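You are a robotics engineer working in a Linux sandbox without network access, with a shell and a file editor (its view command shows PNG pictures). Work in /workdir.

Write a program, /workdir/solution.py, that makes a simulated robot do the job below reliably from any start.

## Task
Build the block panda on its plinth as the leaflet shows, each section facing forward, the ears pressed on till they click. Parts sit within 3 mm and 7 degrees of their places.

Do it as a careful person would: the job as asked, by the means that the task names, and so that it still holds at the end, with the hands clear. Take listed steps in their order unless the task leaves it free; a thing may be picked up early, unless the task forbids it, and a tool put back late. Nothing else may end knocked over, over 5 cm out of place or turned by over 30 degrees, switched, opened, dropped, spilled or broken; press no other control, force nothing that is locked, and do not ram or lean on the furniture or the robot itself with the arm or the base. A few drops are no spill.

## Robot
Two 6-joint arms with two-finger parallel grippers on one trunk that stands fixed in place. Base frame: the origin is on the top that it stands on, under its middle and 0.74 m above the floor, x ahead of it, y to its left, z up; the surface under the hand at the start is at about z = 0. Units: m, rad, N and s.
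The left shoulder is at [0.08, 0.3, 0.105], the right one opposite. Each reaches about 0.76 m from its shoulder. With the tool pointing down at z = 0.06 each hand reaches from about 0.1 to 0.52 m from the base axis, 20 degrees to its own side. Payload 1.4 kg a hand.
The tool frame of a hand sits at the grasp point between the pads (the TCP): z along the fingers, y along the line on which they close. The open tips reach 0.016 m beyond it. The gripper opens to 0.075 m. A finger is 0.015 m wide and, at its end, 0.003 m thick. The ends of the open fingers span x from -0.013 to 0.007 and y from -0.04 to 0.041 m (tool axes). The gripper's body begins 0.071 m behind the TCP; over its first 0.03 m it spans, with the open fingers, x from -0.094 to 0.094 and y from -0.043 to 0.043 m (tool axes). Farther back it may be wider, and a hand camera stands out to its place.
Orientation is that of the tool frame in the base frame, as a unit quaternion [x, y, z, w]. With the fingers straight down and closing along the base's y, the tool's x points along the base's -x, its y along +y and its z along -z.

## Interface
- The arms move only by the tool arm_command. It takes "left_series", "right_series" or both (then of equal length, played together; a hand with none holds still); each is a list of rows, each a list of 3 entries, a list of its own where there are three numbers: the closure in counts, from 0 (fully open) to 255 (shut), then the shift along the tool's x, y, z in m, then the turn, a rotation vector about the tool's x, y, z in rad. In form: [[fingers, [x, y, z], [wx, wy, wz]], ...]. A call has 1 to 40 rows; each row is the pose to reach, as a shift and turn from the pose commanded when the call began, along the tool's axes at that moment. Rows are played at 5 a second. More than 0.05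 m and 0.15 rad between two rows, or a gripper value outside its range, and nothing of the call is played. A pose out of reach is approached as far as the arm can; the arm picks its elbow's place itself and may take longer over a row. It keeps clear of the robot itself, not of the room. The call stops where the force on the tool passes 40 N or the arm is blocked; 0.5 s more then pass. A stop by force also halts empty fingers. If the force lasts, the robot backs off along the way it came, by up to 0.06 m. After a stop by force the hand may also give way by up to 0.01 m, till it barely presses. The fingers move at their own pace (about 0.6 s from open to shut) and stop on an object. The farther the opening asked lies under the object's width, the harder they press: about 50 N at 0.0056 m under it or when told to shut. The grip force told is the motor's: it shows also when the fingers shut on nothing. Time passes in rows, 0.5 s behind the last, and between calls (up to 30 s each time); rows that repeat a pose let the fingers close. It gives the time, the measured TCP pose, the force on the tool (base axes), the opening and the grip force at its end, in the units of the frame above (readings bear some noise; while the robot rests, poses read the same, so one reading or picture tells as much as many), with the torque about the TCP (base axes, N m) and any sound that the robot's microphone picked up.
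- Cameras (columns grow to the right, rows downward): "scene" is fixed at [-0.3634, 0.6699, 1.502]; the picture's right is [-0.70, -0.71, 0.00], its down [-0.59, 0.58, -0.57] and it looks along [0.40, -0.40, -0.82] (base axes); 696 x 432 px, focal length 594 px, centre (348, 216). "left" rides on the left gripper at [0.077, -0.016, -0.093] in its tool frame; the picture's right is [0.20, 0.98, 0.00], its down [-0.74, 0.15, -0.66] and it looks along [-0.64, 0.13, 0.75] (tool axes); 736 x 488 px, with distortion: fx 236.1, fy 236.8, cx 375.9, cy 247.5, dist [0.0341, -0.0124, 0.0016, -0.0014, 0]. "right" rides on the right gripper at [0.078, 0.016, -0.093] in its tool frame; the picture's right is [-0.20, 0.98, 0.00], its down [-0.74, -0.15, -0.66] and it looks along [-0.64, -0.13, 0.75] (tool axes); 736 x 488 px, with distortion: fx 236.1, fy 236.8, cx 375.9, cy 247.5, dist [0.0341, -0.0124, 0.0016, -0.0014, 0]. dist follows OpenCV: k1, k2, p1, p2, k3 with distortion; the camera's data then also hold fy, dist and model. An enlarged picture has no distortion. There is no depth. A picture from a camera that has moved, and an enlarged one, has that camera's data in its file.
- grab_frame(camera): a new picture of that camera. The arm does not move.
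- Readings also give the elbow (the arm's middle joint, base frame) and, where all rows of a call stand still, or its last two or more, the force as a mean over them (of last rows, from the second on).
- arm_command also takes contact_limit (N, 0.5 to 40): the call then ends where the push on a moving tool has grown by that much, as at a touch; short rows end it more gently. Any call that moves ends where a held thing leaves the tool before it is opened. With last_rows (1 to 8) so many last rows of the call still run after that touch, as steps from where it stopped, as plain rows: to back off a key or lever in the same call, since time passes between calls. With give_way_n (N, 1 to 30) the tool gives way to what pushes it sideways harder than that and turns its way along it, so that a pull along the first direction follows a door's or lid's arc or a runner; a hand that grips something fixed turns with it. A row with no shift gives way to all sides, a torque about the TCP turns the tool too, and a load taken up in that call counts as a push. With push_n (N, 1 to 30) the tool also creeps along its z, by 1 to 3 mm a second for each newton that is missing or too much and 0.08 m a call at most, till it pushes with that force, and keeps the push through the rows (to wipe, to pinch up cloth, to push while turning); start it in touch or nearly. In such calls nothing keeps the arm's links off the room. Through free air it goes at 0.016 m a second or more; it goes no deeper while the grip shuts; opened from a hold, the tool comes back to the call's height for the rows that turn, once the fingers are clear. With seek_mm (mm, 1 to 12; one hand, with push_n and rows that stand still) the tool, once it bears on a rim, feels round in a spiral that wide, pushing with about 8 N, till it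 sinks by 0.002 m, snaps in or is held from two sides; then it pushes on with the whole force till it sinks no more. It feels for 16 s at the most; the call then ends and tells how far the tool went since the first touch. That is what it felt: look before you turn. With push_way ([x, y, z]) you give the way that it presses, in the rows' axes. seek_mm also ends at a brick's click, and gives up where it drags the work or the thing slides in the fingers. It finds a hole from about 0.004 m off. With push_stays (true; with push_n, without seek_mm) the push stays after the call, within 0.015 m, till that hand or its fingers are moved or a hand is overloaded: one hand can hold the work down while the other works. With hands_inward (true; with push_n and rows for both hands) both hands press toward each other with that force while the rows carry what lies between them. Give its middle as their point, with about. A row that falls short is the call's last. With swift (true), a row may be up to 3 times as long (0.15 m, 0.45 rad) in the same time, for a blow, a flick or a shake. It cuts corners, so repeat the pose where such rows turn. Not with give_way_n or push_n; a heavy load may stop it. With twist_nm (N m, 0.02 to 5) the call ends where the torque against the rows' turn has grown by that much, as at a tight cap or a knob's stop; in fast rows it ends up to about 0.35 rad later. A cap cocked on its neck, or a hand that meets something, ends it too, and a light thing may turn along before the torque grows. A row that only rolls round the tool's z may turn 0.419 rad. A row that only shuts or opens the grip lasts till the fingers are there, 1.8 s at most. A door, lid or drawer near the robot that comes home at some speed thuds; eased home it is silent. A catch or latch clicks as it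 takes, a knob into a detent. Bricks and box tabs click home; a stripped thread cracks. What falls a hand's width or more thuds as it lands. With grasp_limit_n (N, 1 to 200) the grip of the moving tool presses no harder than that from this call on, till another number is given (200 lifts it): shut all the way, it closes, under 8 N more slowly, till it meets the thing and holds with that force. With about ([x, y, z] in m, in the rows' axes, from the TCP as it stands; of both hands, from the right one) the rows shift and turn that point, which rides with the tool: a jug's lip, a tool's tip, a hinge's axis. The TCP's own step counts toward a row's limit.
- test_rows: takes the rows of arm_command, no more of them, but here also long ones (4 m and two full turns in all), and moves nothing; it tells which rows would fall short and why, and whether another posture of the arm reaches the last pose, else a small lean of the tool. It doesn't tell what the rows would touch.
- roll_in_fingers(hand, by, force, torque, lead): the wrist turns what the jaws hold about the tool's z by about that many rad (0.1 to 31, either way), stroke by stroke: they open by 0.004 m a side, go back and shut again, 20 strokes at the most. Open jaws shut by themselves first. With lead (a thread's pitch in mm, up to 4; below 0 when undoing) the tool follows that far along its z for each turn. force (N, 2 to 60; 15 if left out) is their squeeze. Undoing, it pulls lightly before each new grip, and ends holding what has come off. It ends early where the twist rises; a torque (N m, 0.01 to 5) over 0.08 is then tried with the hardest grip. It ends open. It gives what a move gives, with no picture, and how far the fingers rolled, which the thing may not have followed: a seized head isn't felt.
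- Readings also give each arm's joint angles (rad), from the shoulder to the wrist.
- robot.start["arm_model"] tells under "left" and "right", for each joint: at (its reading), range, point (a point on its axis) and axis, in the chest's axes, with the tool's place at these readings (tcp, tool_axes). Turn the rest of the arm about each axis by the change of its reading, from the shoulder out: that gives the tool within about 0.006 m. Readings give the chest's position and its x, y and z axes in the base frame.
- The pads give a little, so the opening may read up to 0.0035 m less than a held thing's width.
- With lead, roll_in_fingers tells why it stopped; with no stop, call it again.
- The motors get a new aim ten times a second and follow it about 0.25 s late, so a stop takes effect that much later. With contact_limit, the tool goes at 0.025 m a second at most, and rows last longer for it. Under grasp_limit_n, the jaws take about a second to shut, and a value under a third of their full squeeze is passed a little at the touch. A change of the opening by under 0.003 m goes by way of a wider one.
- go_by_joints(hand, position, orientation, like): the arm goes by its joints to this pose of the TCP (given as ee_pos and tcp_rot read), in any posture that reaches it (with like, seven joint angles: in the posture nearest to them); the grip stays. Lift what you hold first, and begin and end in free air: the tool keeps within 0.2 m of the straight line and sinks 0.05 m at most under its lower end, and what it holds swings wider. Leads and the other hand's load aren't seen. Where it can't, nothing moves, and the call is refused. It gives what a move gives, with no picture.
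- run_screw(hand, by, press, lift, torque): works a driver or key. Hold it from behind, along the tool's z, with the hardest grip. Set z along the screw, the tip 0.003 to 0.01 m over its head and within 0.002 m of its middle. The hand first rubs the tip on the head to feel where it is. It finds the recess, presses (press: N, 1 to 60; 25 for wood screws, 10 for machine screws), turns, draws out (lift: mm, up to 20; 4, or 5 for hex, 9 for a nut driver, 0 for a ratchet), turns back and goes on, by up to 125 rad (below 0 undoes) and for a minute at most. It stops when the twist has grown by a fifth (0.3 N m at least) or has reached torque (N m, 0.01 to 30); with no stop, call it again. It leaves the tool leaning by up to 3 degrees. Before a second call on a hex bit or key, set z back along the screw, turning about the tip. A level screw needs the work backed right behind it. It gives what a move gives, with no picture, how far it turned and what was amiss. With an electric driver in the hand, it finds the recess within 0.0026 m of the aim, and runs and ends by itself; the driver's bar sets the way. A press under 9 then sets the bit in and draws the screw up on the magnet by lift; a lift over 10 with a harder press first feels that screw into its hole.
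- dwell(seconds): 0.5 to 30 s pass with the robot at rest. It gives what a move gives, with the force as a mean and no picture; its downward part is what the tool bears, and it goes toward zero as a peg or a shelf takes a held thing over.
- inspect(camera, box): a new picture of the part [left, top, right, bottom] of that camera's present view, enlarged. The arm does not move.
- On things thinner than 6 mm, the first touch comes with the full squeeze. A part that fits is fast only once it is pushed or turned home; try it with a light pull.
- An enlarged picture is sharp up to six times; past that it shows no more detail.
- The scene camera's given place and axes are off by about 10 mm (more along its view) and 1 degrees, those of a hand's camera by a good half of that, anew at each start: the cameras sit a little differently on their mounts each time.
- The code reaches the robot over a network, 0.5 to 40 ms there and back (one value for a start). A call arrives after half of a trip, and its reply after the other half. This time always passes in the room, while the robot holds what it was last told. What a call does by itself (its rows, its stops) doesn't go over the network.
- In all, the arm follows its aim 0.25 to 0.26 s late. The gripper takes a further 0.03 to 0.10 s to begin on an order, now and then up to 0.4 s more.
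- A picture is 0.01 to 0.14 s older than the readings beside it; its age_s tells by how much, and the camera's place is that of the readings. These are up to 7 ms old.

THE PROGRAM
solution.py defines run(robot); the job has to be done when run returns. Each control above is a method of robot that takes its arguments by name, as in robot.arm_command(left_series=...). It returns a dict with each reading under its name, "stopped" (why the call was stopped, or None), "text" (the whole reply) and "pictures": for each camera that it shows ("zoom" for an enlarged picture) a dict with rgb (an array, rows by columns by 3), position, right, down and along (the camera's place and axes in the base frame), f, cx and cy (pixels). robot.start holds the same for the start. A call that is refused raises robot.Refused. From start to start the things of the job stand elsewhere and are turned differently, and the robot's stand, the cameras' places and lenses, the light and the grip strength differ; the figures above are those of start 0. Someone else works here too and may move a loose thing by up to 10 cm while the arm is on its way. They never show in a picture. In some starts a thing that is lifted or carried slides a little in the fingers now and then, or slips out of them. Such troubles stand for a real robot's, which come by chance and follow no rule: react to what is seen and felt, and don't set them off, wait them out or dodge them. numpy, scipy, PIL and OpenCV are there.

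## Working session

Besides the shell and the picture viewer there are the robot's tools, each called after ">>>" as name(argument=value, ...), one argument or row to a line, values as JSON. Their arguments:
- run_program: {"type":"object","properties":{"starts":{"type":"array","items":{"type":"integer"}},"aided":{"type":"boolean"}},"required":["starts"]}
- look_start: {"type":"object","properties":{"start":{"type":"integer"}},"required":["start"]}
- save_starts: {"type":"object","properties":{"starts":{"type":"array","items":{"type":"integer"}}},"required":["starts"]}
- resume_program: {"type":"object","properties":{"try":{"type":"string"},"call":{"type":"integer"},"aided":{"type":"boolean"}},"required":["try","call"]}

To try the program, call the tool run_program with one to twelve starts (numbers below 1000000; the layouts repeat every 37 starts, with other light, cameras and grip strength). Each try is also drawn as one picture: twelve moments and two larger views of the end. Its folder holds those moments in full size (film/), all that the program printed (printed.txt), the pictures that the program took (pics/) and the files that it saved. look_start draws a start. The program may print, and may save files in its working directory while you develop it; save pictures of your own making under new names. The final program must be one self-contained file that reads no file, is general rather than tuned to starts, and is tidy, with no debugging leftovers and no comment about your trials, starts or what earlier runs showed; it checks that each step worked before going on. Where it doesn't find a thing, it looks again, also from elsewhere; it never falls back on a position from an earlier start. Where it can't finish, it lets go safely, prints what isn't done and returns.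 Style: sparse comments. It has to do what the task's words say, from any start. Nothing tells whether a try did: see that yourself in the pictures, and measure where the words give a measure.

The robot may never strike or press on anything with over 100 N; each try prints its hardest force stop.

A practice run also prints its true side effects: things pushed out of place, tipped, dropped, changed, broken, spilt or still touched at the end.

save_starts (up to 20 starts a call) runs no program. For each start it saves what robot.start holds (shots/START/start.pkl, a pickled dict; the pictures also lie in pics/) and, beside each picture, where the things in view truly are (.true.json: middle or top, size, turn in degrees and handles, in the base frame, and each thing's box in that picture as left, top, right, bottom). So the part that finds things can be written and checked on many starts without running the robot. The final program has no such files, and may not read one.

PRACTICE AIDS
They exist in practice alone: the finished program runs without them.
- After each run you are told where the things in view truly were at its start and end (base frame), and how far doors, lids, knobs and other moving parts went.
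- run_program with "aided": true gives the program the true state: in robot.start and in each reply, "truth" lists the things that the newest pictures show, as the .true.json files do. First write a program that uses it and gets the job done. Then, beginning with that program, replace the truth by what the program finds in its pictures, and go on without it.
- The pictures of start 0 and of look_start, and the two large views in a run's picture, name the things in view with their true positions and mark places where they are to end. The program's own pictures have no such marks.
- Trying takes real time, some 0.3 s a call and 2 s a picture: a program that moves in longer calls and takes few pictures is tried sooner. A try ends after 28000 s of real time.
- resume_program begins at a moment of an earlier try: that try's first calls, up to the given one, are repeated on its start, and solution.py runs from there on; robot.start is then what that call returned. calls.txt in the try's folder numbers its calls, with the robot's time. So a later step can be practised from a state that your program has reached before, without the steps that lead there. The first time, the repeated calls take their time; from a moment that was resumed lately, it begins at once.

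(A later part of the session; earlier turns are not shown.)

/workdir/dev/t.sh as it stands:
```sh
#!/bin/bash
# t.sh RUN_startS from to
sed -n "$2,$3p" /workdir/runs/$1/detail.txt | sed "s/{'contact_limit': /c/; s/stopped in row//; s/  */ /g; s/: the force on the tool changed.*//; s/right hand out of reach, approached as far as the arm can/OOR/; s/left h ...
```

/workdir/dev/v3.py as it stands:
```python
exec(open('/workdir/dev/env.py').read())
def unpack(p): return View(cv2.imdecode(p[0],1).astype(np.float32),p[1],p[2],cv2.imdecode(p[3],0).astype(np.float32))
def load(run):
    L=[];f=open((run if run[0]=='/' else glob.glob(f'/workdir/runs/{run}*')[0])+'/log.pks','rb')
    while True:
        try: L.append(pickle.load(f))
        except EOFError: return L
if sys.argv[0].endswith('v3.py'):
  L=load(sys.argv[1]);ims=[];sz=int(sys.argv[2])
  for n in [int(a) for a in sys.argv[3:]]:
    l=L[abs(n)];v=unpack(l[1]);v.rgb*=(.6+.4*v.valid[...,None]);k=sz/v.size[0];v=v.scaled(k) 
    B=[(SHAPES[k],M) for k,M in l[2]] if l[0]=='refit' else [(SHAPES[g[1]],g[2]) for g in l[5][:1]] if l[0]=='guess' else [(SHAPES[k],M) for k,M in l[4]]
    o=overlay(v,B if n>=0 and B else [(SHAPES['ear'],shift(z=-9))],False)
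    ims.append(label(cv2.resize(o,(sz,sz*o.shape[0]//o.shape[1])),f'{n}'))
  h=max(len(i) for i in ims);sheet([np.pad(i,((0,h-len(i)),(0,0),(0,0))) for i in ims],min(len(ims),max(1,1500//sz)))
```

```bash
cd /workdir; dev/t.sh 021_start6 410 480; echo ......; dev/t.sh 021_start6 545 650
```

```text
 play l 22 err [-2. 0.5 4.4 0.2 0.2 -0.1] F [1. 1. 1.] gap 49.6 
travel 6.4s left [0.31 0.59 0.26] [-2. 0.5 4.4 0.2 0.2 -0.1]
 play r 25 err [10.4 -1.6 1.7 -0.9 -2.9 -0.1] F [-6. 3. -3.] gap 49.3 
travel 10.3s right [ 0.59 -0.3 0.06] [10.4 -1.6 1.7 -0.9 -2.9 -0.1]
 guess 180 2.2s [ 0.41 -0.19] [('eyes', -40823, [0.18, 0.91, 0.16]), ('eyes', -40861, [0.19, 0.93, 0.16])]
 guess 181 3.4s tipped [ 0.41 -0.19] [('head', -40349, [0.17, 0.99, 0.21]), ('head', -40382, [0.17, 0.99, 0.2])]
 guess 182 2.4s tipped [ 0.41 -0.19] [('snout', -41092, [0.11, 0.85, 0.13]), ('head', -41237, [0.17, 0.97, 0.11])]
 guess 183 0.0s [ 0.44 -0.01] []
 guess 184 0.0s tipped [ 0.44 -0.01] []
 guess 185 0.0s tipped [ 0.44 -0.01] []
 guess 186 0.9s [ 0.37 -0.03] [('ear', -19645, [0.0, 0.0, 1.0]), ('ear', -19645, [0.0, 0.0, 1.0])]
 refit 187 0.5s scarf [1.03 1. 0.41] [1.4 2.9 3.3 0. 0.2 0.6]
 play r 2 c20} err [15.1 -4.3 -1.3 -0.5 -3.7 -0.1] F [-2. 2. -5.] gap 49.3 
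TROUBLE the right hand was stopped
 play r 17 err [ 129.6 -275. -92.8 24.5 16.2 -31.4] F [ 4. 0. -0.] gap 75.0 {'OOR': 'row 2 (row 2: joint 4 at its end (1 is at the shoulder); short by 0.009 m and 0.0 rad
travel 0.9s right [ 0.58 -0.3 0.08] [ 129.6 -275. -92.8 24.5 16.2 -31.4]
 refit 188 1.1s plinth [0.55 0.9 0.58] [ 11.8 -19.6 7.9 0.7 0.6 -2.2]
 guess 190 0.2s [ 0.44 -0.02] [('ear', -34397, [0.0, 0.0, 1.0]), ('ear', -34397, [0.0, 0.0, 1.0])]
 guess 191 0.2s [ 0.38 -0.05] [('ear', -23039, [0.0, 0.0, 1.0]), ('ear', -23039, [0.0, 0.0, 1.0])]
 guess 192 0.2s [ 0.33 -0.03] [('ear', -17478, [0.0, 0.0, 1.0]), ('ear', -17478, [0.0, 0.0, 1.0])]
 guess 193 0.3s [0.33 0.02] [('eyes', -27916, [0.0, 0.0, -1.26])]
 guess 194 1.0s tipped [0.33 0.02] [('eyes', -27878, [0.0, 0.0, 1.0]), ('eyes', -27878, [0.0, 0.0, 1.0])]
STATE call 266 built 10 t 455 472
PLAN 2.9s ('scarf', 'right', False, 0, 48, 'tilt', -24, -24)
 play r 35 err [-6. 0.4 -1.3 0.3 1.4 -0.4] F [-8. 2. 0.] gap 57.1 
travel 8.8s right [ 0.57 -0.32 0.06] [-6. 0.4 -1.3 0.3 1.4 -0.4]
 refit 196 0.2s scarf [1.04 1. 0.46] [-1.9 -1.4 -4.5 -0.3 -0.6 -0.2]
 play r 3 c20} err [-2.7 0. -0.7 0.2 0.9 -0.2] F [ 2. -2. 1.] gap 57.1 
 play r 2 c20} err [ 1. 0.7 -1.1 -0.2 -0.2 0.2] F [10. -3. -0.] gap 57.1 
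 play r 5 c12} err [-1. -1.7 -0.9 0.1 -0.1 -0.1] F [11. -2. 0.] gap 57.1 
 play r 3 err [-0.6 0.9 -0.4 -0. 0.3 0.1] F [ 5. -1. 0.] gap 47.3 
 play r 4 err [ 0.4 -0.1 1.8 -0.1 -0.4 0. ] F [-6. 1. -1.] gap 47.3 
 refit 197 0.5s scarf [1. 1. 0.45] [-0.5 -2.4 0.2 -0. -0.3 -0.4]
 refit 198 0.8s scarf [1. 1. 0.45] [-0.5 -2.4 0.2 -0. -0.3 -0.4]
 grip [-0.12 0.01 -1.2 -0.44 -0.08 0.25]
 play r 17 err [ 0.1 -1.4 -1.8 -0.1 0.1 -0. ] F [-4. 3. -0.] gap 47.3 
travel 6.2s right [ 0.43 -0.5 0.04] [ 0.1 -1.4 -1.8 -0.1 0.1 -0. ]
 refit 199 0.2s scarf [1. 1. 0.45] [-0.1 -0. -0.1 -0.1 0. 0. ]
 play r 2 c20} err [-0. 0.5 1.5 -0. 0.1 0.1] F [-1. -0. 1.] gap 47.3 
 play r 7 c12} err [ 0.4 1. 2.2 0.2 -0.1 0.1] F [-2. 2. 2.] gap 47.3 
 play r 3 err [-0.1 0.1 -0.7 0. 0. -0.1] F [-1. 0. 1.] gap 58.2 
 play r 4 err [-0.8 -0.4 -1.2 0. 0. -0. ] F [-1. -0. -0.] gap 58.2 
 refit 200 0.2s scarf [1.04 1. 0.45] [-1.7 -1. 0.3 -0.8 0.6 -0.2]
STATE call 284 built 10 t 455 505
PLAN 0.0s ('scarf', 'right', True, 0, 40, 'tilt', 29, 31)
 play r 31 err [-0.2 0.1 -0. -0. 0.1 -0.1] F [-5. 3. -2.] gap 49.3 
travel 5.2s right [ 0.44 -0.48 0.06] [-0.2 0.1 -0. -0. 0.1 -0.1]
 refit 202 0.3s scarf [1.04 1. 0.43] [1.6 2.4 0.5 0.4 0.2 0.1]
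 play r 2 c20} err [-0.1 -0.2 0.1 0.1 -0.3 -0.1] F [-2. 2. 0.] gap 49.3 
 play r 6 c12} err [ 1.7 1.7 1. -0.2 -0. 0.3] F [-2. -0. 1.] gap 49.3 
 play r 2 c12} err [-0.3 -0.7 -0.9 0.1 0.1 0. ] F [-2. 2. 0.] gap 49.3 
 play r 3 err [0.3 0.8 0. 0. 0. 0. ] F [-0. 0. 0.] gap 39.2 
 play r 4 err [-0.5 -0.7 -2.2 0.1 0.1 -0.1] F [ 1. 0. -2.] gap 39.2 
 refit 203 0.3s scarf [1. 1. 0.4] [-0.7 -1.9 0.9 0. -0.2 0.8]
 refit 204 1.4s scarf [1. 1. 0.4] [-0.7 -1.9 0.9 0. -0.3 0.8]
 grip [ 0.24 -0.32 -2.22 -0.22 -0.11 -0.8 ]
 play r 22 err [-1.8 -0.8 2. -0.1 -0.2 0. ] F [-0. 0. 2.] gap 39.2 
travel 8.6s right [ 0.44 -0.02 0.16] [-1.8 -0.8 2. -0.1 -0.2 0. ]
 refit 205 20.4s plinth [0.89 0.92 0.02] [-5.4 1.8 1.1 3.2 1. 2.1]
TROUBLE the plinth is not where it was
 play r 4 err [-0.3 -0.2 -0.6 -0.1 0.1 -0. ] F [-1. -0. -0.] gap 39.2 
 play r 12 err [ 2. -1.8 0.3 -0.2 0.1 -0. ] F [ 0. -0. 2.] gap 39.2 
travel 3.5s right [0.27 0. 0.05] [ 2. -1.8 0.3 -0.2 0.1 -0. ]
 refit 206 0.5s scarf [1. 1. 0.49] [-0. -0.2 0.1 0.1 -0. -0. ]
 play r 3 c20} err [ 0. 0.7 -0.5 0.1 -0.2 0.1] F [ 1. 0. -0.] gap 39.2 
 play r 7 c12} err [-0.7 1.1 7.4 0.6 0. 0.1] F [-1. -3. 1.] gap 39.2 STOP 7 (right hand)
 play r 4 c19} err [-0.9 1.1 6.2 0.6 0.4 0.1] F [-1. -6. 15.] gap 39.2 
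 play r 3 err [ 0.2 0.1 1.2 0.3 0.1 -0. ] F [0. 0. 0.] gap 49.3 
 play r 4 err [ 0.7 -1.1 -8.9 -0.9 -0.4 -0. ] F [-1. -0. -2.] gap 49.3 
 play r 2 c20} err [ 0.8 -0.1 -0.6 -0.3 -0. -0.1] F [ 1. 2. -0.] gap 49.3 
 refit 207 0.2s scarf [1.04 1. 0.56] [ 1.5 -0.8 1.2 0.8 0.6 -0.4]
......
 play l 2 err [-0. 0.4 -5.4 0.9 -0. -0.1] F [-5. 1. -1.] gap 55.7 
 play l 2 c20} err [ 0.7 1.8 -3.7 0.8 -0. 0.2] F [ 0. -0. -2.] gap 55.7 
 play l 2 c20} err [ 1.1 0.3 -0.5 0.1 0.2 0.1] F [ 4. -2. 2.] gap 55.7 
 play l 2 c20} err [-0.3 0.6 1.3 0. -0.2 0. ] F [ 7. -3. 2.] gap 55.7 
 refit 231 1.3s plinth [0.53 0.97 0.38] [ 0.2 -0.1 1.1 -0.1 -0. -0. ]
 refit 232 1.4s snout [0.99 0.99 0.36] [-0. -0. -0. 0. -0. -0.]
 see 4.2s snout [-0.6 -0.5 13.8 3.3 -1.1 0. ] own [ 0. 0. 0. -0.]
 play l 7 c12} err [-0.8 0.2 14.1 -1.4 -1.5 0.1] F [ 3. -1. 4.] gap 55.7 STOP 7 (left hand)
 play l 6 c19} err [-0.4 -1. 10.7 -1.2 -0.5 0.2] F [-4. 6. 14.] gap 55.7 
 play l 2 err [-0.1 0. -5.6 0.4 0.6 -0.2] F [ 4. 1. 12.] gap 55.7 
 refit 233 0.9s plinth [0.51 0.97 0.38] [-0.4 0.1 -1.7 -0.1 0. 0. ]
 refit 234 0.7s snout [0.99 0.99 0.37] [ 0. 0. -0. 0. -0. -0.]
 see 3.0s snout [ 2. 0.6 11.4 1.7 -1.4 -0.1] own [ 0. -0. 0. 0.]
 play l 2 err [-0. -0.5 -4.6 0.5 0.5 -0.1] F [ 6. -1. 7.] gap 55.7 
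 play l 2 c20} err [ 0.5 0.8 -3.3 0.6 -0.4 -0.1] F [ 4. -3. 0.] gap 55.7 
 play l 2 c20} err [-0.5 0.6 -0.5 0.4 0.2 -0.2] F [0. 0. 1.] gap 55.7 
 play l 2 c20} err [ 1.3 0.7 0.8 0.1 -0.1 0.3] F [ 8. -4. 2.] gap 55.7 
 refit 235 0.9s plinth [0.52 0.97 0.39] [ 0.6 0.2 2.3 0.1 -0.1 0. ]
 refit 236 0.7s snout [0.99 0.99 0.37] [-0. -0. 0. -0. 0. -0.]
 see 2.9s snout [ 0.9 0.9 12. 2.9 -1.1 0.2] own [ 0. 0. 0. -0.]
 play l 7 c12} err [-0.4 -0. 13.3 -1.5 -1.6 0.2] F [ 4. -1. 5.] gap 55.7 STOP 7 (left hand)
 play l 6 c19} err [-0.1 -0.3 10.9 -1.4 -0.7 0.3] F [-4. 4. 13.] gap 55.7 
 play l 2 err [-0.4 0.5 -6.2 0.6 0.7 -0.2] F [-4. 3. 4.] gap 55.7 
 refit 237 1.5s plinth [0.5 0.97 0.38] [-0.8 0.3 -2. -0. 0.1 -0. ]
 refit 238 0.7s snout [0.99 0.99 0.37] [-0. 0. -0. 0. -0. 0.]
 see 3.5s snout [ 2.5 1.1 11.4 1.6 -1.3 0. ] own [ 0. 0. 0. -0.]
 play l 2 err [ 0.8 0.4 -4.9 0.5 0.4 0. ] F [-0. 1. -0.] gap 55.7 
 play l 2 c20} err [-1.2 0.3 -1.4 0.6 -0.2 -0.1] F [ 4. -1. 1.] gap 55.7 
 play l 2 c20} err [ 0.3 -0.4 -0.3 0.2 0.4 0.2] F [ 4. -2. 1.] gap 55.7 
 refit 239 1.0s plinth [0.52 0.97 0.4 ] [ 1.3 0.7 1.9 0.2 -0.3 0.1]
 refit 240 0.7s snout [0.99 0.99 0.37] [-0. -0. -0. 0. -0. -0.]
 see 3.0s snout [-0.5 -1.2 11.3 1.8 -1.1 -0. ] own [0. 0. 0. 0.]
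 play l 2 c20} err [ 0.1 0.8 -0.7 0.1 0.1 0.2] F [ 4. -2. 0.] gap 55.7 
 play l 2 c20} err [-0.1 -0.2 0.5 0.1 -0.4 -0.3] F [ 1. -1. -1.] gap 55.7 
 refit 241 0.7s plinth [0.55 0.97 0.37] [-0.3 -1. -0.2 -0.2 0.1 -0.1]
 refit 242 0.6s snout [0.99 0.99 0.34] [-0. -0. -0. -0. 0. -0.]
 see 2.5s snout [-2.4 0. 14.2 3.3 -0.9 -0.3] own [ 0. 0. 0. -0.]
 play l 7 c12} err [-0.8 -0.2 12.9 -0.9 -1.2 -0.1] F [-2. 1. -0.] gap 55.7 STOP 6 (left hand)
 play l 6 c19} err [-0. -0.4 11. -1.2 -0.2 0.1] F [ 1. 2. 14.] gap 55.7 
 play l 2 err [-0.6 0. -6.3 0.7 0.8 0. ] F [3. 1. 8.] gap 55.7 
 refit 243 0.9s plinth [0.52 0.97 0.38] [-1.1 -0.6 -1.6 0.2 0.1 -0.1]
 refit 244 0.6s snout [0.99 0.99 0.36] [-0. 0. -0. 0. 0. 0.]
 see 2.8s snout [-1. 0.6 11.3 1.6 -1.5 0.1] own [0. 0. 0. 0.]
 play l 2 err [ 0.2 -0.3 -4.5 0.6 0.1 -0.1] F [-4. 3. -3.] gap 55.7 
 play l 2 c20} err [ 0.3 1. -3.3 0.5 0.1 -0.1] F [ 2. -2. -0.] gap 55.7 
 play l 2 c20} err [0.2 0.8 0.9 0.1 0.1 0.1] F [ 1. 1. -2.] gap 55.7 
 play l 2 c20} err [-0.3 -1.1 0.8 -0. -0. -0.1] F [ 3. -2. -0.] gap 55.7 
 refit 245 0.7s plinth [0.53 0.97 0.38] [ 0.4 -0.3 1.1 -0.1 0. -0. ]
 refit 246 0.7s snout [0.99 0.99 0.36] [ 0. -0. 0. 0. 0. -0.]
 see 2.6s snout [ 0.7 0.8 13.2 3.2 -1.2 -0.1] own [ 0. -0. -0. 0.]
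 play l 7 c12} err [-1.6 -1. 14.5 -1.8 -1.7 -0. ] F [ 4. -1. 5.] gap 55.7 STOP 7 (left hand)
 play l 6 c19} err [-0.6 -0.7 10.8 -1.5 -0.5 0.2] F [-0. 3. 17.] gap 55.7 
 play l 2 err [ 0.1 -0.2 -6.5 0.8 0.7 0. ] F [ 3. 2. 11.] gap 55.7 
 refit 247 1.5s plinth [0.5 0.97 0.39] [-0.2 0.7 -2.1 0.1 0. 0.1]
 refit 248 2.0s snout [0.99 0.99 0.36] [ 0. 0. -0. 0. -0. -0.]
 see 5.4s snout [ 2.2 1.7 11.2 1.5 -1.5 0.1] own [0. 0. 0. 0.]
 play l 2 err [-0. -0. -4.8 0.2 0.4 -0.1] F [-3. 2. 1.] gap 55.7 
 play l 2 c20} err [ 1.8 1.8 -2.8 1. -0.2 -0. ] F [-4. 2. -4.] gap 55.7 
 play l 2 c20} err [ 0.2 0.6 -0.3 0.1 -0.2 -0. ] F [ 4. -2. 4.] gap 55.7 
 play l 2 c20} err [ 0. 0.2 1.1 0.1 -0.2 0. ] F [-3. 2. -2.] gap 55.7 
 refit 249 1.1s plinth [0.53 0.97 0.39] [ 0.3 -0.6 2. -0.1 -0. 0. ]
 refit 250 1.2s snout [0.99 0.99 0.36] [-0. -0. 0. -0. -0. 0.]
 see 3.9s snout [-0.4 -1.6 12.6 2.7 -0.8 -0. ] own [ 0. 0. 0. -0.]
 play l 7 c12} err [-1.4 0.6 13.4 -1.1 -1.4 -0.1] F [-7. 5. -2.] gap 55.7 STOP 5 (left hand)
 play l 6 c19} err [-0.7 0.4 10.8 -0.8 -0.3 0. ] F [-1. 5. 16.] gap 55.7 
 play l 2 err [-0.6 -0.6 -6. 1.1 1. 0. ] F [ 1. 1. 10.] gap 55.7 
 refit 251 1.7s plinth [0.52 0.97 0.4 ] [-1.1 -0.2 -1.3 0. -0.1 -0.1]
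 refit 252 0.9s snout [0.99 0.99 0.39] [-0. 0. -0. 0. -0. 0.]
 see 4.0s snout [ 0.7 -1.3 10.8 1.2 -0.6 0.2] own [ 0. -0. 0. 0.]
 play l 2 err [ 0.5 0.4 -4.3 0.1 0.3 0. ] F [ 4. -1. 3.] gap 55.7 
 play l 2 c20} err [ 0.7 -0.9 -0.1 0.1 -0.1 -0.1] F [ 6. -3. 1.] gap 55.7 
TROUBLE the snout does not go onto its pegs
 play l 4 err [-0.4 0.3 -0.6 0.1 0.2 -0. ] F [ 1. -0. -0.] gap 55.7 
 play l 4 err [ 0. 0.2 -2.8 0.5 0.1 0.1] F [-0. 1. -2.] gap 55.7 
 play l 14 err [ 2.8 -0.5 1. -0.2 -0.8 -0.2] F [1. 0. 2.] gap 55.7 
travel 6.3s left [0.36 0.2 0.06] [ 2.8 -0.5 1. -0.2 -0.8 -0.2]
 refit 253 0.3s snout [0.98 1. 0.37] [ 0.2 0.1 -0. 0.1 -0.2 -0. ]
 play l 3 c20} err [-0.5 0.2 0.3 0.1 0.4 -0.2] F [-1. 1. -0.] gap 55.7 
 play l 7 c12} err [-0.7 -0.4 3.7 -0.4 -0. 0.2] F [-2. 1. -0.] gap 55.7 STOP 7 (left hand)
 play l 3 err [ 0.4 -0.3 0. -0. -0.1 -0.2] F [-2. 1. -0.] gap 63.6 
 play l 4 err [-0.1 -0.5 -2. 0. 0.3 -0.2] F [-0. -1. -1.] gap 63.6 
 refit 254 0.2s snout [1.03 1. 0.39] [-1.3 0.5 -0.3 0.5 0.9 -0.1]
 play l 14 err [-1.1 0.2 -0.1 -0. 0. 0.4] F [-3. 3. -2.] gap 74.5 
travel 2.3s left [0.37 0.05 0.15] [-1.1 0.2 -0.1 -0. 0. 0.4]
 refit 255 2.3s plinth [0.85 0.99 0.41] [4.2 0.1 2.1 0.5 0.6 0.1]
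STATE call 407 built 11 t 724 571
PLAN 0.1s ('snout', 'right', True, 0, 56, 'tilt', 47, 48)
 play l 16 err [ 3.8 0.9 1.4 0.1 -0.2 0. ] F [0. 1. 1.] gap 74.5 
travel 2.9s left [0.31 0.59 0.26] [ 3.8 0.9 1.4 0.1 -0.2 0. ]
 play r 30 err [ 0.8 -1. -0.8 0.1 -0.2 -0.3] F [-2. -8. -1.] gap 65.0 
travel 7.0s right [0.35 0.19 0.07] [ 0.8 -1. -0.8 0.1 -0.2 -0.3]
 guess 258 1.1s [0.51 0.24] [('eyes', -52654, [0.46, 0.9, -0.09]), ('snout', -54659, [0.54, 0.87, -0.17])]
 guess 259 1.4s tipped [0.51 0.24] [('snout', -37101, [0.54, 0.84, -0.12]), ('snout', -37101, [0.54, 0.84, -0.12])]
 guess 260 2.0s tipped [0.51 0.24] [('eyes', -39495, [0.9, 0.91, -0.14]), ('head', -40256, [1.0, 0.9, -0.1])]
 guess 261 0.7s [0.49 0.29] [('head', -40083, [0.49, 0.89, -0.08]), ('snout', -40484, [0.38, 0.88, -0.14])]
 guess 262 2.1s tipped [0.49 0.29] [('head', -28984, [1.02, 0.87, -0.11]), ('head', -29114, [1.02, 0.87, -0.11])]
 guess 263 2.2s tipped [0.49 0.29] [('eyes', -27827, [0.98, 0.92, -0.13]), ('snout', -28863, [0.92, 0.9, -0.12])]
 refit 264 2.1s snout [1.03 0.99 0.45] [ 5.7 1.2 9.3 0.6 -0.7 -0.1]
 play r 2 c20} err [ 1. -0.3 -0.4 -0.2 -0. 0.2] F [-4. -6. -1.] gap 65.0 
 play r 7 c12} err [-0.6 0.2 0.8 -0.3 0.1 0.2] F [-0. -1. 1.] gap 65.0 
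 play r 3 err [-0.8 0.9 -0. 0. -0. 0.1] F [1. 3. 2.] gap 55.7 
 play r 4 err [ 0.2 -2.2 -3.9 -0.5 0.2 -0.1] F [ 1. 0. -1.] gap 55.7 
 refit 265 0.7s snout [0.99 0.99 0.35] [-0.6 -0.5 -0.5 -0.1 0.2 -0.4]
 grip [ 1.21 -0.11 0.65 0.31 -0. 0.34]
 play r 18 err [-2.8 0.5 1.3 0.2 0. -0.2] F [ 0. -0. 1.] gap 55.7 
travel 4.9s right [ 0.43 -0. 0.17] [-2.8 0.5 1.3 0.2 0. -0.2]
```

```bash
cd /workdir; dev/t.sh 021_start6 515 546; python dev/v3.py 021_start6 736 233 -233 247 -247
```

```text
 see 2.8s scarf [ 0.4 -0.9 0.2 -1. 0.3 -0.6] own [-0. 0.1 0.1 0. ]
STATE call 328 built 11 t 610 571
 reach l True
PLAN 1.6s ('snout', 'left', True, 1, 56, 'tilt', -12, -12)
 play l 16 err [ 0.5 1.6 1.7 -0.2 0. -0.1] F [0. 0. 1.] gap 62.2 
travel 2.3s left [0.15 0.18 0.07] [ 0.5 1.6 1.7 -0.2 0. -0.1]
 refit 222 0.3s snout [1.03 0.97 0.31] [-0.8 1.6 0.5 0.4 -0. -0.1]
 play l 2 c20} err [-0.6 -0.8 -0.4 0.1 -0.1 -0. ] F [0. 0. 1.] gap 62.2 
 play l 6 c12} err [-0.3 -0.8 0.3 0.1 -0.1 0.1] F [0. 0. 1.] gap 62.2 
 play l 3 err [-0.1 -0.3 -0.1 -0.1 0. 0.1] F [ 0. -0. 0.] gap 55.7 
 play l 4 err [ 0.8 -0.6 -2. -0.1 -0. -0.1] F [ 1. 0. -2.] gap 55.7 
 refit 223 0.4s snout [0.99 0.97 0.25] [ 0.4 -0.6 0.5 0.1 0.2 -0.2]
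 refit 224 1.1s snout [0.99 0.97 0.25] [ 0.4 -0.6 0.5 0.1 0.2 -0.2]
 grip [ 0.05 0.3 -0.2 0.11 0.08 0.2 ]
 play l 29 err [-0.1 1.3 -1.4 0.6 0. -0.1] F [-6. 3. -4.] gap 55.7 
travel 13.2s left [ 0.42 -0. 0.17] [-0.1 1.3 -1.4 0.6 0. -0.1]
 refit 225 3.2s plinth [0.52 0.97 0.4 ] [ 3.4 2.9 -1.3 0.2 1.7 -0.5]
 refit 226 1.4s snout [0.99 0.99 0.34] [ 0.1 -0.1 -0. -0.1 0. -0. ]
 see 6.1s snout [ 2.7 -2.1 24.1 5.4 -1. 0.3] own [-0. 0. 0. -0.]
 play l 3 c20} err [-0. -0.8 -1.1 0.2 0.2 0.1] F [ 4. -2. 0.] gap 55.7 
 play l 3 c20} err [ 0.1 -0.5 -0. -0.2 0.3 0.2] F [ 3. -2. 1.] gap 55.7 
 refit 227 0.7s plinth [0.52 0.96 0.38] [ 0.1 -0.3 0.6 -0.4 -0. -0. ]
 refit 228 0.7s snout [0.99 0.99 0.35] [-0. -0. 0. -0.1 -0. 0. ]
 see 2.6s snout [ 0.5 -0.1 12.8 4. -1.7 0.2] own [ 0. 0. 0. -0.]
 play l 7 c12} err [-1.4 -0.8 12.6 -1.5 -1. -0.2] F [-2. 1. 2.] gap 55.7 STOP 7 (left hand)
 play l 6 c19} err [-1.1 -1. 10.4 -1.6 -0.5 -0.1] F [-4. 6. 12.] gap 55.7 
 play l 2 err [-0.2 -0.1 -5.3 0.3 0.7 -0. ] F [-1. 3. 7.] gap 55.7 
 refit 229 1.2s plinth [0.51 0.97 0.38] [-1.5 0.1 -2. -0.3 0.1 -0. ]
 refit 230 1.4s snout [0.99 0.99 0.36] [-0. 0. -0. 0. -0. 0.]
 see 4.3s snout [ 2.2 0.8 11.4 1.8 -1.6 -0.2] own [ 0. 0. -0. -0.]
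 play l 2 err [-0. 0.4 -5.4 0.9 -0. -0.1] F [-5. 1. -1.] gap 55.7 
 play l 2 c20} err [ 0.7 1.8 -3.7 0.8 -0. 0.2] F [ 0. -0. -2.] gap 55.7 
```

View /workdir/m.png

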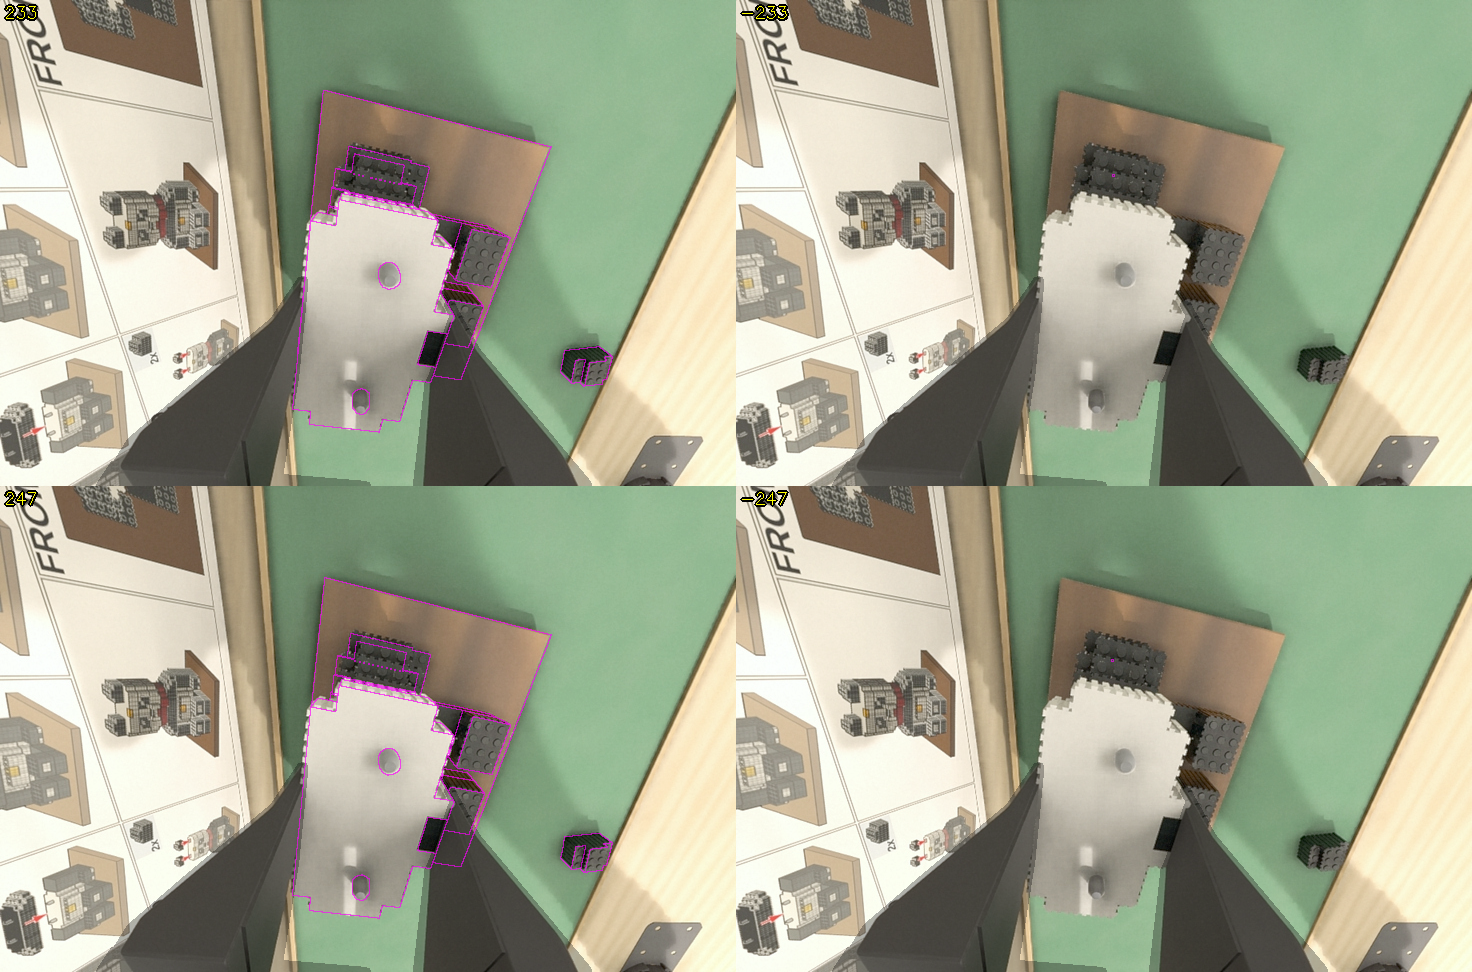

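```bash
cd /workdir; sed -n 424p runs/021_start6/detail.txt; grep -h "out of reach" runs/02*/detail.txt runs/017*/detail.txt | cut -c1-420 | head -20; dev/t.sh 021_start6 735 760
```

```text
  play r 17  err [ 129.6 -275.   -92.8   24.5   16.2  -31.4] F [ 4.  0. -0.] gap 75.0  {'right hand out of reach, approached as far as the arm can': 'row 2 (row 2: joint 4 at its end (1 is at the shoulder); short by 0.009 m and 0.0 rad)'}
  play r 5 {'contact_limit': 12} err [ 0.4  0.6  4.2  0.1 -0.1 -0.1] F [0. 1. 2.] gap 41.3  {'right hand out of reach, approached as far as the arm can': "row 4 (row 4: the arm would meet the robot's body; short by 0.005 m and 0.0 rad)"}
  play r 2 {'contact_limit': 12} err [ 0.4  0.6  4.2  0.1 -0.1 -0.1] F [-1.  2.  0.] gap 41.3  {'right hand out of reach, approached as far as the arm can': "row 1 (row 1: the arm would meet the robot's body; short by 0.004 m and 0.0 rad)"}
  play r 2 {'contact_limit': 12} err [ 0.4 -0.1  2.5 -0.  -0.1 -0.1] F [0. 1. 1.] gap 41.3  {'right hand out of reach, approached as far as the arm can': "row 1 (row 1: the arm would meet the robot's body; short by 0.005 m and 0.0 rad)"}
  play r 3 {'contact_limit': 20} err [ 6.2  2.8 -2.1  0.1 -2.5 -0.3] F [-7. -3. -4.] gap 31.3  {'right hand out of reach, approached as far as the arm can': 'row 2 (row 2: joint 4 at its end (1 is at the shoulder); short by 0.004 m and 0.035 rad)'}
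  play r 3 {'contact_limit': 20} err [ 2.5 -5.2 -3.1 -1.3 -1.8 -0.6] F [-8. -6. -4.] gap 31.3  {'right hand out of reach, approached as far as the arm can': 'row 2 (row 2: joint 4 at its end (1 is at the shoulder); short by 0.003 m and 0.035 rad)'}
  play r 3 {'contact_limit': 20} err [ 3.9 -4.6 -5.5 -3.8 -0.3 -0.8] F [9. 2. 0.] gap 31.3  {'right hand out of reach, approached as far as the arm can': 'row 1 (row 1: joint 4 at its end (1 is at the shoulder); short by 0.003 m and 0.035 rad)'}
  play r 3 {'contact_limit': 20} err [ 3.8 -4.4 -5.9 -3.8 -0.2 -0.6] F [-1. -4. -3.] gap 31.3  {'right hand out of reach, approached as far as the arm can': 'row 1 (row 1: joint 4 at its end (1 is at the shoulder); short by 0.004 m and 0.035 rad)'}
  play r 3 {'contact_limit': 20} err [ 6.6 -3.2 -6.1 -5.3  1.7 -1.1] F [-7. -7. -5.] gap 31.3  {'right hand out of reach, approached as far as the arm can': 'row 1 (row 1: joint 4 at its end (1 is at the shoulder); short by 0.004 m and 0.035 rad)'}
  play r 3 {'contact_limit': 20} err [ 6.  -2.2 -6.2 -5.2  1.7 -1. ] F [8. 1. 2.] gap 31.3  {'right hand out of reach, approached as far as the arm can': 'row 1 (row 1: joint 4 at its end (1 is at the shoulder); short by 0.004 m and 0.035 rad)'}
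  play r 3 {'contact_limit': 20} err [ 3.4 -1.6 -5.4 -3.  -0.5 -0.7] F [-4. -5. -2.] gap 31.3  {'right hand out of reach, approached as far as the arm can': 'row 1 (row 1: joint 4 at its end (1 is at the shoulder); short by 0.003 m and 0.035 rad)'}
  play r 3 {'contact_limit': 20} err [ 3.2 -2.4 -5.3 -2.8 -0.3 -0.7] F [-1. -4. -3.] gap 31.3  {'right hand out of reach, approached as far as the arm can': 'row 1 (row 1: joint 4 at its end (1 is at the shoulder); short by 0.003 m and 0.035 rad)'}
  play r 23  err [162.7  86.7  49.2  16.7  -6.9 -74.6] F [ 1.  2. -2.] gap 31.3  {'right hand out of reach, approached as far as the arm can': 'row 3 (row 3: joint 4 at its end (1 is at the shoulder); short by 0.009 m and 0.017 rad)'}
  play r 20  err [154.6  83.5  65.9  14.   -0.4 -74.1] F [ 3.  2. -1.] gap 31.3  {'right hand out of reach, approached as far as the arm can': 'row 2 (row 2: joint 4 at its end (1 is at the shoulder); short by 0.011 m and 0.0 rad)'}
  play r 2 {'contact_limit': 20} err [ 3.1  1.2 -2.1  0.5 -1.2 -0. ] F [-1. -0. -2.] gap 31.3  {'right hand out of reach, approached as far as the arm can': 'row 1 (row 1: joint 4 at its end (1 is at the shoulder); short by 0.004 m and 0.035 rad)'}
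  play r 2 {'contact_limit': 20} err [-4.5 -5.  -1.6 -0.8  0.4 -0.2] F [-4. -2. -4.] gap 31.3  {'right hand out of reach, approached as far as the arm can': 'row 1 (row 1: joint 4 at its end (1 is at the shoulder); short by 0.008 m and 0.017 rad)'}
  play r 3 {'contact_limit': 20} err [10.8  6.6 -2.9  2.1 -3.2 -0.2] F [5. 3. 1.] gap 31.3  {'right hand out of reach, approached as far as the arm can': 'row 2 (row 2: joint 4 at its end (1 is at the shoulder); short by 0.01 m and 0.052 rad)'}
  play r 2 {'contact_limit': 20} err [-4.3 -4.   0.3 -0.5  0.4  0.2] F [ 0.  0. -2.] gap 31.3  {'right hand out of reach, approached as far as the arm can': 'row 1 (row 1: joint 4 at its end (1 is at the shoulder); short by 0.007 m and 0.0 rad)'}
  play r 3 {'contact_limit': 20} err [11.4  9.7 -2.3  2.3 -3.3 -0.2] F [3. 3. 2.] gap 31.3  {'right hand out of reach, approached as far as the arm can': 'row 2 (row 2: joint 4 at its end (1 is at the shoulder); short by 0.008 m and 0.052 rad)'}
  play r 3 {'contact_limit': 20} err [ 3.5  2.5 -5.3  1.6  0.2 -0.2] F [3. 3. 0.] gap 31.3  {'right hand out of reach, approached as far as the arm can': 'row 2 (row 2: joint 4 at its end (1 is at the shoulder); short by 0.008 m and 0.035 rad)'}
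  play r 2 {'contact_limit': 20} err [-5.8 -4.3 -0.1 -1.  -1.  -0. ] F [-2. -2. -4.] gap 31.3  {'right hand out of reach, approached as far as the arm can': 'row 1 (row 1: joint 4 at its end (1 is at the shoulder); short by 0.009 m and 0.035 rad)'}
 refit 302 0.7s head [1.04 0.98 0.41] [-1. 1. -0.3 0.2 1.2 0.4]
 see 2.8s head [ 0.3 -0. -0.6 -0.8 0.1 -0.2] own [-0.3 0.1 0.1 0.4]
STATE call 467 built 14 t 730 852
PLAN 0.2s ('ear', 'right', True, 0, 24, 'tilt', 48, 48)
 play r 21 err [-0.8 -5.8 -0.8 -0.4 0.3 -0.2] F [-0. 2. 0.] gap 33.0 
travel 3.6s right [0.21 0.09 0.06] [-0.8 -5.8 -0.8 -0.4 0.3 -0.2]
 refit 304 0.7s ear [1.07 0.81 0.18] [-2.2 -0. 6.5 1.4 0.4 -0.1]
FORGET ear [0.219 0.0974 0.021 ]
TROUBLE the ear is not where it was
 play r 16 err [ 0.4 4.3 0.5 -0. -0.2 -0.2] F [-1. -3. -3.] gap 75.0 
travel 2.4s right [0.16 0.03 0.17] [ 0.4 4.3 0.5 -0. -0.2 -0.2]
 guess 306 0.1s [0.22 0.11] [('ear', -11692, [1.04, 0.95, 0.62]), ('ear', -17258, [1.04, 0.91, 0.09])]
ADMIT ear [0.221 0.1 0.027] 5566 
STATE call 473 built 14 t 730 864
PLAN 0.2s ('ear', 'left', True, 0, 24, 'tilt', 54, 54)
 play r 21 err [ 3.3 0. -1.2 0.3 0.3 0.5] F [ 2. -2. 2.] gap 75.0 
travel 3.0s right [ 0.31 -0.59 0.26] [ 3.3 0. -1.2 0.3 0.3 0.5]
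 play l 24 err [-2.5 0.6 1.2 -0. -0. -0.2] F [-0. -2. 1.] gap 32.8 
travel 5.9s left [0.21 0.1 0.07] [-2.5 0.6 1.2 -0. -0. -0.2]
 refit 308 0.2s ear [1.08 0.91 0.28] [-1.2 -3.6 -2. -1.3 0.2 -0.4]
 play l 3 c20} err [ 0.2 0.1 0.2 0.1 -0. 0.2] F [-0. -0. 0.] gap 32.8 
 play l 5 c12} err [ 0.9 -0.8 -0.6 0.1 -0.1 -0.2] F [-1. -0. 1.] gap 32.8 
 play l 3 err [ 0.2 0.1 0.6 -0. -0.1 0. ] F [ 0. 0. -0.] gap 23.5 
 play l 4 err [-0.2 1. -1.4 0. 0. 0.1] F [-1. -0. -0.] gap 23.5 
 refit 309 0.2s ear [0.93 0.97 0.36] [ 0.2 0.3 -1.5 0.2 1.5 0.1]
 refit 310 0.9s ear [0.93 0.97 0.36] [-0.1 0.2 -1.6 0. 1.8 0.1]
```

```bash
cd /workdir; dev/t.sh 021_start15 236 290; echo ....; dev/t.sh 021_start10 578 625
```

```text
 see 2.6s arm [-5.5 6.8 6.4 0.2 6.4 -0.6] own [ 0.4 -0.2 -0.2 -0.1]
 play r 3 c20} err [ 6.6 -3.2 -6.1 -5.3 1.7 -1.1] F [-7. -7. -5.] gap 31.3 {'OOR': 'row 1 (row 1: joint 4 at its end (1 is at the shoulder); short by 0.004 m and 0.035 ra
 play r 3 c20} err [ 6. -2.2 -6.2 -5.2 1.7 -1. ] F [8. 1. 2.] gap 31.3 {'OOR': 'row 1 (row 1: joint 4 at its end (1 is at the shoulder); short by 0.004 m and 0.035 rad)'}
 refit 112 0.6s plinth [0.94 0.99 0.36] [-0.5 -0.2 0.2 -0.2 -0. 0. ]
 refit 113 0.6s arm [0.72 0.99 0.4 ] [ 0.5 -0.1 -0.2 -0.4 -1.2 -0.1]
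 see 2.7s arm [-6.1 5. 5.8 -0.4 7.7 -0.8] own [ 0.4 -0.2 -0.2 -0.1]
 play r 3 c20} err [ 3.4 -1.6 -5.4 -3. -0.5 -0.7] F [-4. -5. -2.] gap 31.3 {'OOR': 'row 1 (row 1: joint 4 at its end (1 is at the shoulder); short by 0.003 m and 0.035 ra
 play r 3 c20} err [ 3.2 -2.4 -5.3 -2.8 -0.3 -0.7] F [-1. -4. -3.] gap 31.3 {'OOR': 'row 1 (row 1: joint 4 at its end (1 is at the shoulder); short by 0.003 m and 0.035 r
 refit 114 0.6s plinth [0.94 0.99 0.36] [ 0.3 0.2 0. 0.1 -0.1 -0. ]
 refit 115 0.6s arm [0.72 0.99 0.43] [ 0.2 -0. -0.1 -0.2 -0.7 -0. ]
 see 2.7s arm [-6.2 5.4 4.7 -0.6 7.9 -0.9] own [ 0.4 -0.1 -0.3 -0.1]
 play r 5 c12} err [ 7.9 -3.2 8.6 -4.9 -2.2 -1.4] F [-3. -2. -1.] gap 31.3 STOP 2 (right hand)
 play r 5 c19} err [ 7.9 4. 2.9 1.3 -2.2 -0.5] F [6. 2. 8.] gap 31.3 
 refit 116 0.6s plinth [0.93 0.99 0.37] [ 0.8 -0.8 -1.1 0. -0. -0. ]
 refit 117 0.5s arm [0.74 1. 0.36] [ 0.4 -0.1 0. -0.3 -1.1 -0.2]
 see 2.8s arm [-6.6 -8.8 1.4 -6.7 8.7 -0.4] own [ 0.5 -0.2 -0.2 -0.2]
 play r 2 err [-0.2 -1.7 -4.4 -0.7 0.3 -0. ] F [-4. -1. -3.] gap 31.3 
 play r 2 c20} err [-1. -1.3 -0.5 -0.8 0.5 0.4] F [-3. -2. -2.] gap 31.3 
TROUBLE the arm has slid too far in the fingers
 play r 4 err [0. 0. 0. 0. 0. 0.] F [-2. -2. -2.] gap 31.3 
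 play r 4 err [13. 8.5 -3.4 2.9 -3. 0. ] F [-5. -2. -5.] gap 31.3 
 play r 23 err [162.7 86.7 49.2 16.7 -6.9 -74.6] F [ 1. 2. -2.] gap 31.3 {'OOR': 'row 3 (row 3: joint 4 at its end (1 is at the shoulder); short by 0.009 m and 0.017 rad)
travel 2.0s right [ 0.44 -0.05 0.14] [162.7 86.7 49.2 16.7 -6.9 -74.6]
 refit 118 0.2s arm [0.96 1. 0.08] [-1. 0.2 0. 0.8 3.8 0.8]
 refit 119 1.1s arm [0.97 0.99 0.15] [-3.8 0.7 0.5 1.4 6.8 1.5]
TROUBLE the right hand was stopped
 play r 4 err [-0.3 -0.1 -0.5 -0. 0.1 -0. ] F [ 2. 1. -3.] gap 31.3 
 play r 20 err [154.6 83.5 65.9 14. -0.4 -74.1] F [ 3. 2. -1.] gap 31.3 {'OOR': 'row 2 (row 2: joint 4 at its end (1 is at the shoulder); short by 0.011 m and 0.0 rad)'}
travel 1.8s right [ 0.43 -0.06 0.15] [154.6 83.5 65.9 14. -0.4 -74.1]
 refit 120 0.2s arm [0.98 0.99 0.14] [ 0.1 -0.1 -0. -0.1 -0.4 -0.1]
 refit 121 1.8s arm [0.97 0.99 0.14] [-0.1 -0.2 0.4 -0.3 -0.6 -0.2]
TROUBLE the right hand was stopped
 play r 4 err [0. 0. 0. 0. 0. 0.] F [ 3. 1. -1.] gap 31.3 
 play r 23 err [-27. -13.2 19.2 -2.1 4.9 -0.2] F [3. 3. 1.] gap 31.3 
travel 5.9s right [ 0.24 -0.15 0.11] [-27. -13.2 19.2 -2.1 4.9 -0.2]
 refit 122 0.1s arm [0.98 0.98 0.15] [ 0. -0.1 -0. -0.5 -0. 0. ]
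 refit 123 1.4s arm [0.91 0.98 0.29] [ 2.4 -5.1 10.9 -16.4 -0.2 1.9]
 play r 7 c20} err [-0.4 -0.8 -0.6 -0.3 0.1 -0. ] F [1. 2. 1.] gap 31.3 
 play r 7 c12} err [ 0.9 -0.2 5.9 -0.2 -0.3 -0.1] F [-0. -1. 1.] gap 31.3 STOP 7 (right hand)
 play r 3 err [-0.1 -0. 0. -0. 0. -0.1] F [-0. -1. -1.] gap 41.4 
 play r 5 err [-0.1 0.5 -2.5 -0.1 0.1 0.2] F [ 1. 0. -1.] gap 41.4 
 refit 124 0.6s arm [1.04 0.97 0.52] [-0.7 -1.1 -0.7 0. 0.8 0.8]
 play r 14 err [-1.1 -0.3 1.3 0.3 0.1 -0.2] F [-1. -6. -4.] gap 75.0 
travel 2.1s right [0.29 0.03 0.18] [-1.1 -0.3 1.3 0.3 0.1 -0.2]
 refit 125 0.6s plinth [0.98 0.98 0.34] [ 1.6 0.7 -0.7 -0.5 -1. 0. ]
STATE call 175 built 3 t 148 305
PLAN 0.5s ('arm', 'right', True, 0, 32, 'tilt', 0, 0)
 play r 13 err [ 1.4 -1.1 2. -0.4 -0.3 0.3] F [0. 1. 1.] gap 40.9 
travel 2.0s right [ 0.27 -0.14 0.1 ] [ 1.4 -1.1 2. -0.4 -0.3 0.3]
 refit 128 0.3s arm [1.04 0.94 0.5 ] [ 0.4 -1.5 -0.2 0.1 0.1 0. ]
 play r 2 c20} err [ 0.4 0. -0. 0. 0. 0. ] F [-1. 1. -0.] gap 40.9 
 play r 6 c12} err [-0.1 0.4 0.8 0.1 -0. 0. ] F [1. 1. 0.] gap 40.9 
 play r 3 err [-0.1 -0.1 -0.5 -0. 0. 0. ] F [ 1. -0. 2.] gap 31.3 
 play r 4 err [-0. -0.1 -1.8 -0.1 0.1 0.1] F [ 0. -0. -1.] gap 31.3 
 refit 129 0.2s arm [0.95 0.97 0.58] [0.2 0.8 0.4 0.3 0. 0.1]
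....
travel 4.6s left [0.31 0.59 0.26] [-0.8 -0.4 3.2 -0.2 0.3 0.2]
 play r 26 err [-2.6 1.5 -0.3 -0.1 -0.3 0.3] F [-6. -2. -0.] gap 57.0 
travel 9.1s right [ 0.54 -0.12 0.06] [-2.6 1.5 -0.3 -0.1 -0.3 0.3]
 guess 242 0.7s [0.3 0.17] [('eyes', -42474, [0.89, 0.56, -0.09])]
 guess 243 1.0s tipped [0.3 0.17] [('eyes', -45744, [0.51, 0.36, 0.15])]
 guess 244 2.8s tipped [0.3 0.17] [('eyes', -43617, [0.64, 0.56, 0.02]), ('eyes', -44053, [0.66, 0.61, -0.12])]
 refit 245 0.5s eyes [1.03 1. 0.39] [-0.4 -0.6 0.8 -0.2 0.1 0. ]
 play r 2 c20} err [ 1.7 1.2 -0.2 -0. -0.2 -0.1] F [ 1. -1. -0.] gap 57.0 
 play r 2 c20} err [-0.5 -0.4 -0.2 -0.2 0.5 -0.1] F [-2. 0. -1.] gap 57.0 
 play r 6 c12} err [-0.6 1.2 3.9 0.7 0.3 0. ] F [4. 0. 4.] gap 57.0 
 play r 2 c12} err [-1. 1.1 4.3 1. -0.2 -0.1] F [ 4. -1. 8.] gap 57.0 
 play r 2 err [ 0.2 0.4 -4.9 -0.1 -0. 0. ] F [-2. -1. 2.] gap 57.0 
TROUBLE the fingers do not get round the eyes
 play r 4 err [ 0.1 -2.7 -4.8 -0.8 0.1 -0.1] F [-2. 0. -1.] gap 57.0 
 play r 21 err [ 0.4 -0.4 -1.2 -0.6 -0. 0.5] F [2. 5. 2.] gap 75.1 
travel 2.7s right [0.31 0.17 0.14] [ 0.4 -0.4 -1.2 -0.6 -0. 0.5]
 refit 246 1.1s plinth [0.78 0.98 0.41] [ 1.3 0.3 3.6 0.2 -0. -0.2]
STATE call 398 built 12 t 605 627
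PLAN 3.0s ('eyes', 'right', False, 0, 48, 'tilt', -12, -12)
 play r 23 err [-3.8 0.6 -0.1 0. -0.3 -0.2] F [-9. -2. -2.] gap 57.0 
travel 4.0s right [ 0.53 -0.11 0.06] [-3.8 0.6 -0.1 0. -0.3 -0.2]
 refit 249 0.3s eyes [1.03 1. 0.36] [ 0.5 -2.2 -1.8 0.3 0.3 0.1]
 play r 2 c20} err [ 1.4 -1. -0.7 -0.3 -0.1 -0.2] F [-3. -0. -1.] gap 57.0 
 play r 6 c12} err [-0.5 1.1 3.6 1.1 0.5 -0.1] F [ 8. -1. 5.] gap 57.0 
 play r 2 c12} err [ 0.2 0.2 3. 0.6 0.1 -0. ] F [-4. -2. 5.] gap 57.0 
 play r 2 c12} err [-0.8 1.8 4.5 0.6 -0.2 0.1] F [-0. -0. 0.] gap 57.0 STOP 2 (right hand)
TROUBLE the fingers do not get round the eyes
 play r 4 err [-0.3 0.6 -0.6 -0.1 -0. 0.1] F [-4. -1. -0.] gap 57.0 
 play r 41 err [ 1.1 -0.2 -1.5 -0.2 -0.1 -0.2] F [2. 2. 0.] gap 75.1 
travel 6.1s right [0.34 0.12 0.15] [ 1.1 -0.2 -1.5 -0.2 -0.1 -0.2]
 refit 250 1.7s plinth [1. 0.99 0.37] [-3.5 2.8 -1.1 0.3 -0.3 0.9]
STATE call 410 built 12 t 605 653
PLAN 1.8s ('eyes', 'right', False, 0, 48, 'tilt', 48, 48)
 play r 18 err [ 0.8 2.2 2. 0.1 -0.1 0.2] F [-6. -1. 0.] gap 57.0 
travel 3.3s right [ 0.54 -0.15 0.06] [ 0.8 2.2 2. 0.1 -0.1 0.2]
 guess 253 0.0s [0.39 0.18] []
 guess 254 0.0s tipped [0.39 0.18] []
 guess 255 0.0s tipped [0.39 0.18] []
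 refit 256 0.6s eyes [1.03 0.99 0.43] [-0.4 2.1 2.1 -0.2 -0.2 0. ]
 play r 2 c20} err [-1.1 -0.6 -1.8 0.2 0.2 0.1] F [ 5. -0. 0.] gap 57.0 
 play r 6 c12} err [ 2.4 -0.5 0.3 0.1 -0.4 0. ] F [ 4. -1. 0.] gap 57.0 
 play r 2 c12} err [ 1.8 -0.3 0.6 -0.2 -0.4 0.1] F [ 0. 1. -1.] gap 57.0 
 play r 3 err [-0.7 0.2 0.5 0.1 0.1 -0.2] F [-1. 0. 0.] gap 47.5 
 play r 4 err [-1. 0.3 -2.6 -0.3 0.6 0.1] F [-2. -1. -1.] gap 47.5 
 refit 257 0.6s eyes [0.98 0.99 0.49] [-0.2 -0.7 -0.3 -0.2 0.2 0.7]
 grip [ 0.73 0.26 0.3 -0.64 0.07 -0.3 ]
 play r 19 err [-2.8 -2. 1.5 -0.4 0.3 -0.2] F [0. 1. 1.] gap 47.5 
travel 4.8s right [ 0.36 -0.05 0.06] [-2.8 -2. 1.5 -0.4 0.3 -0.2]
```

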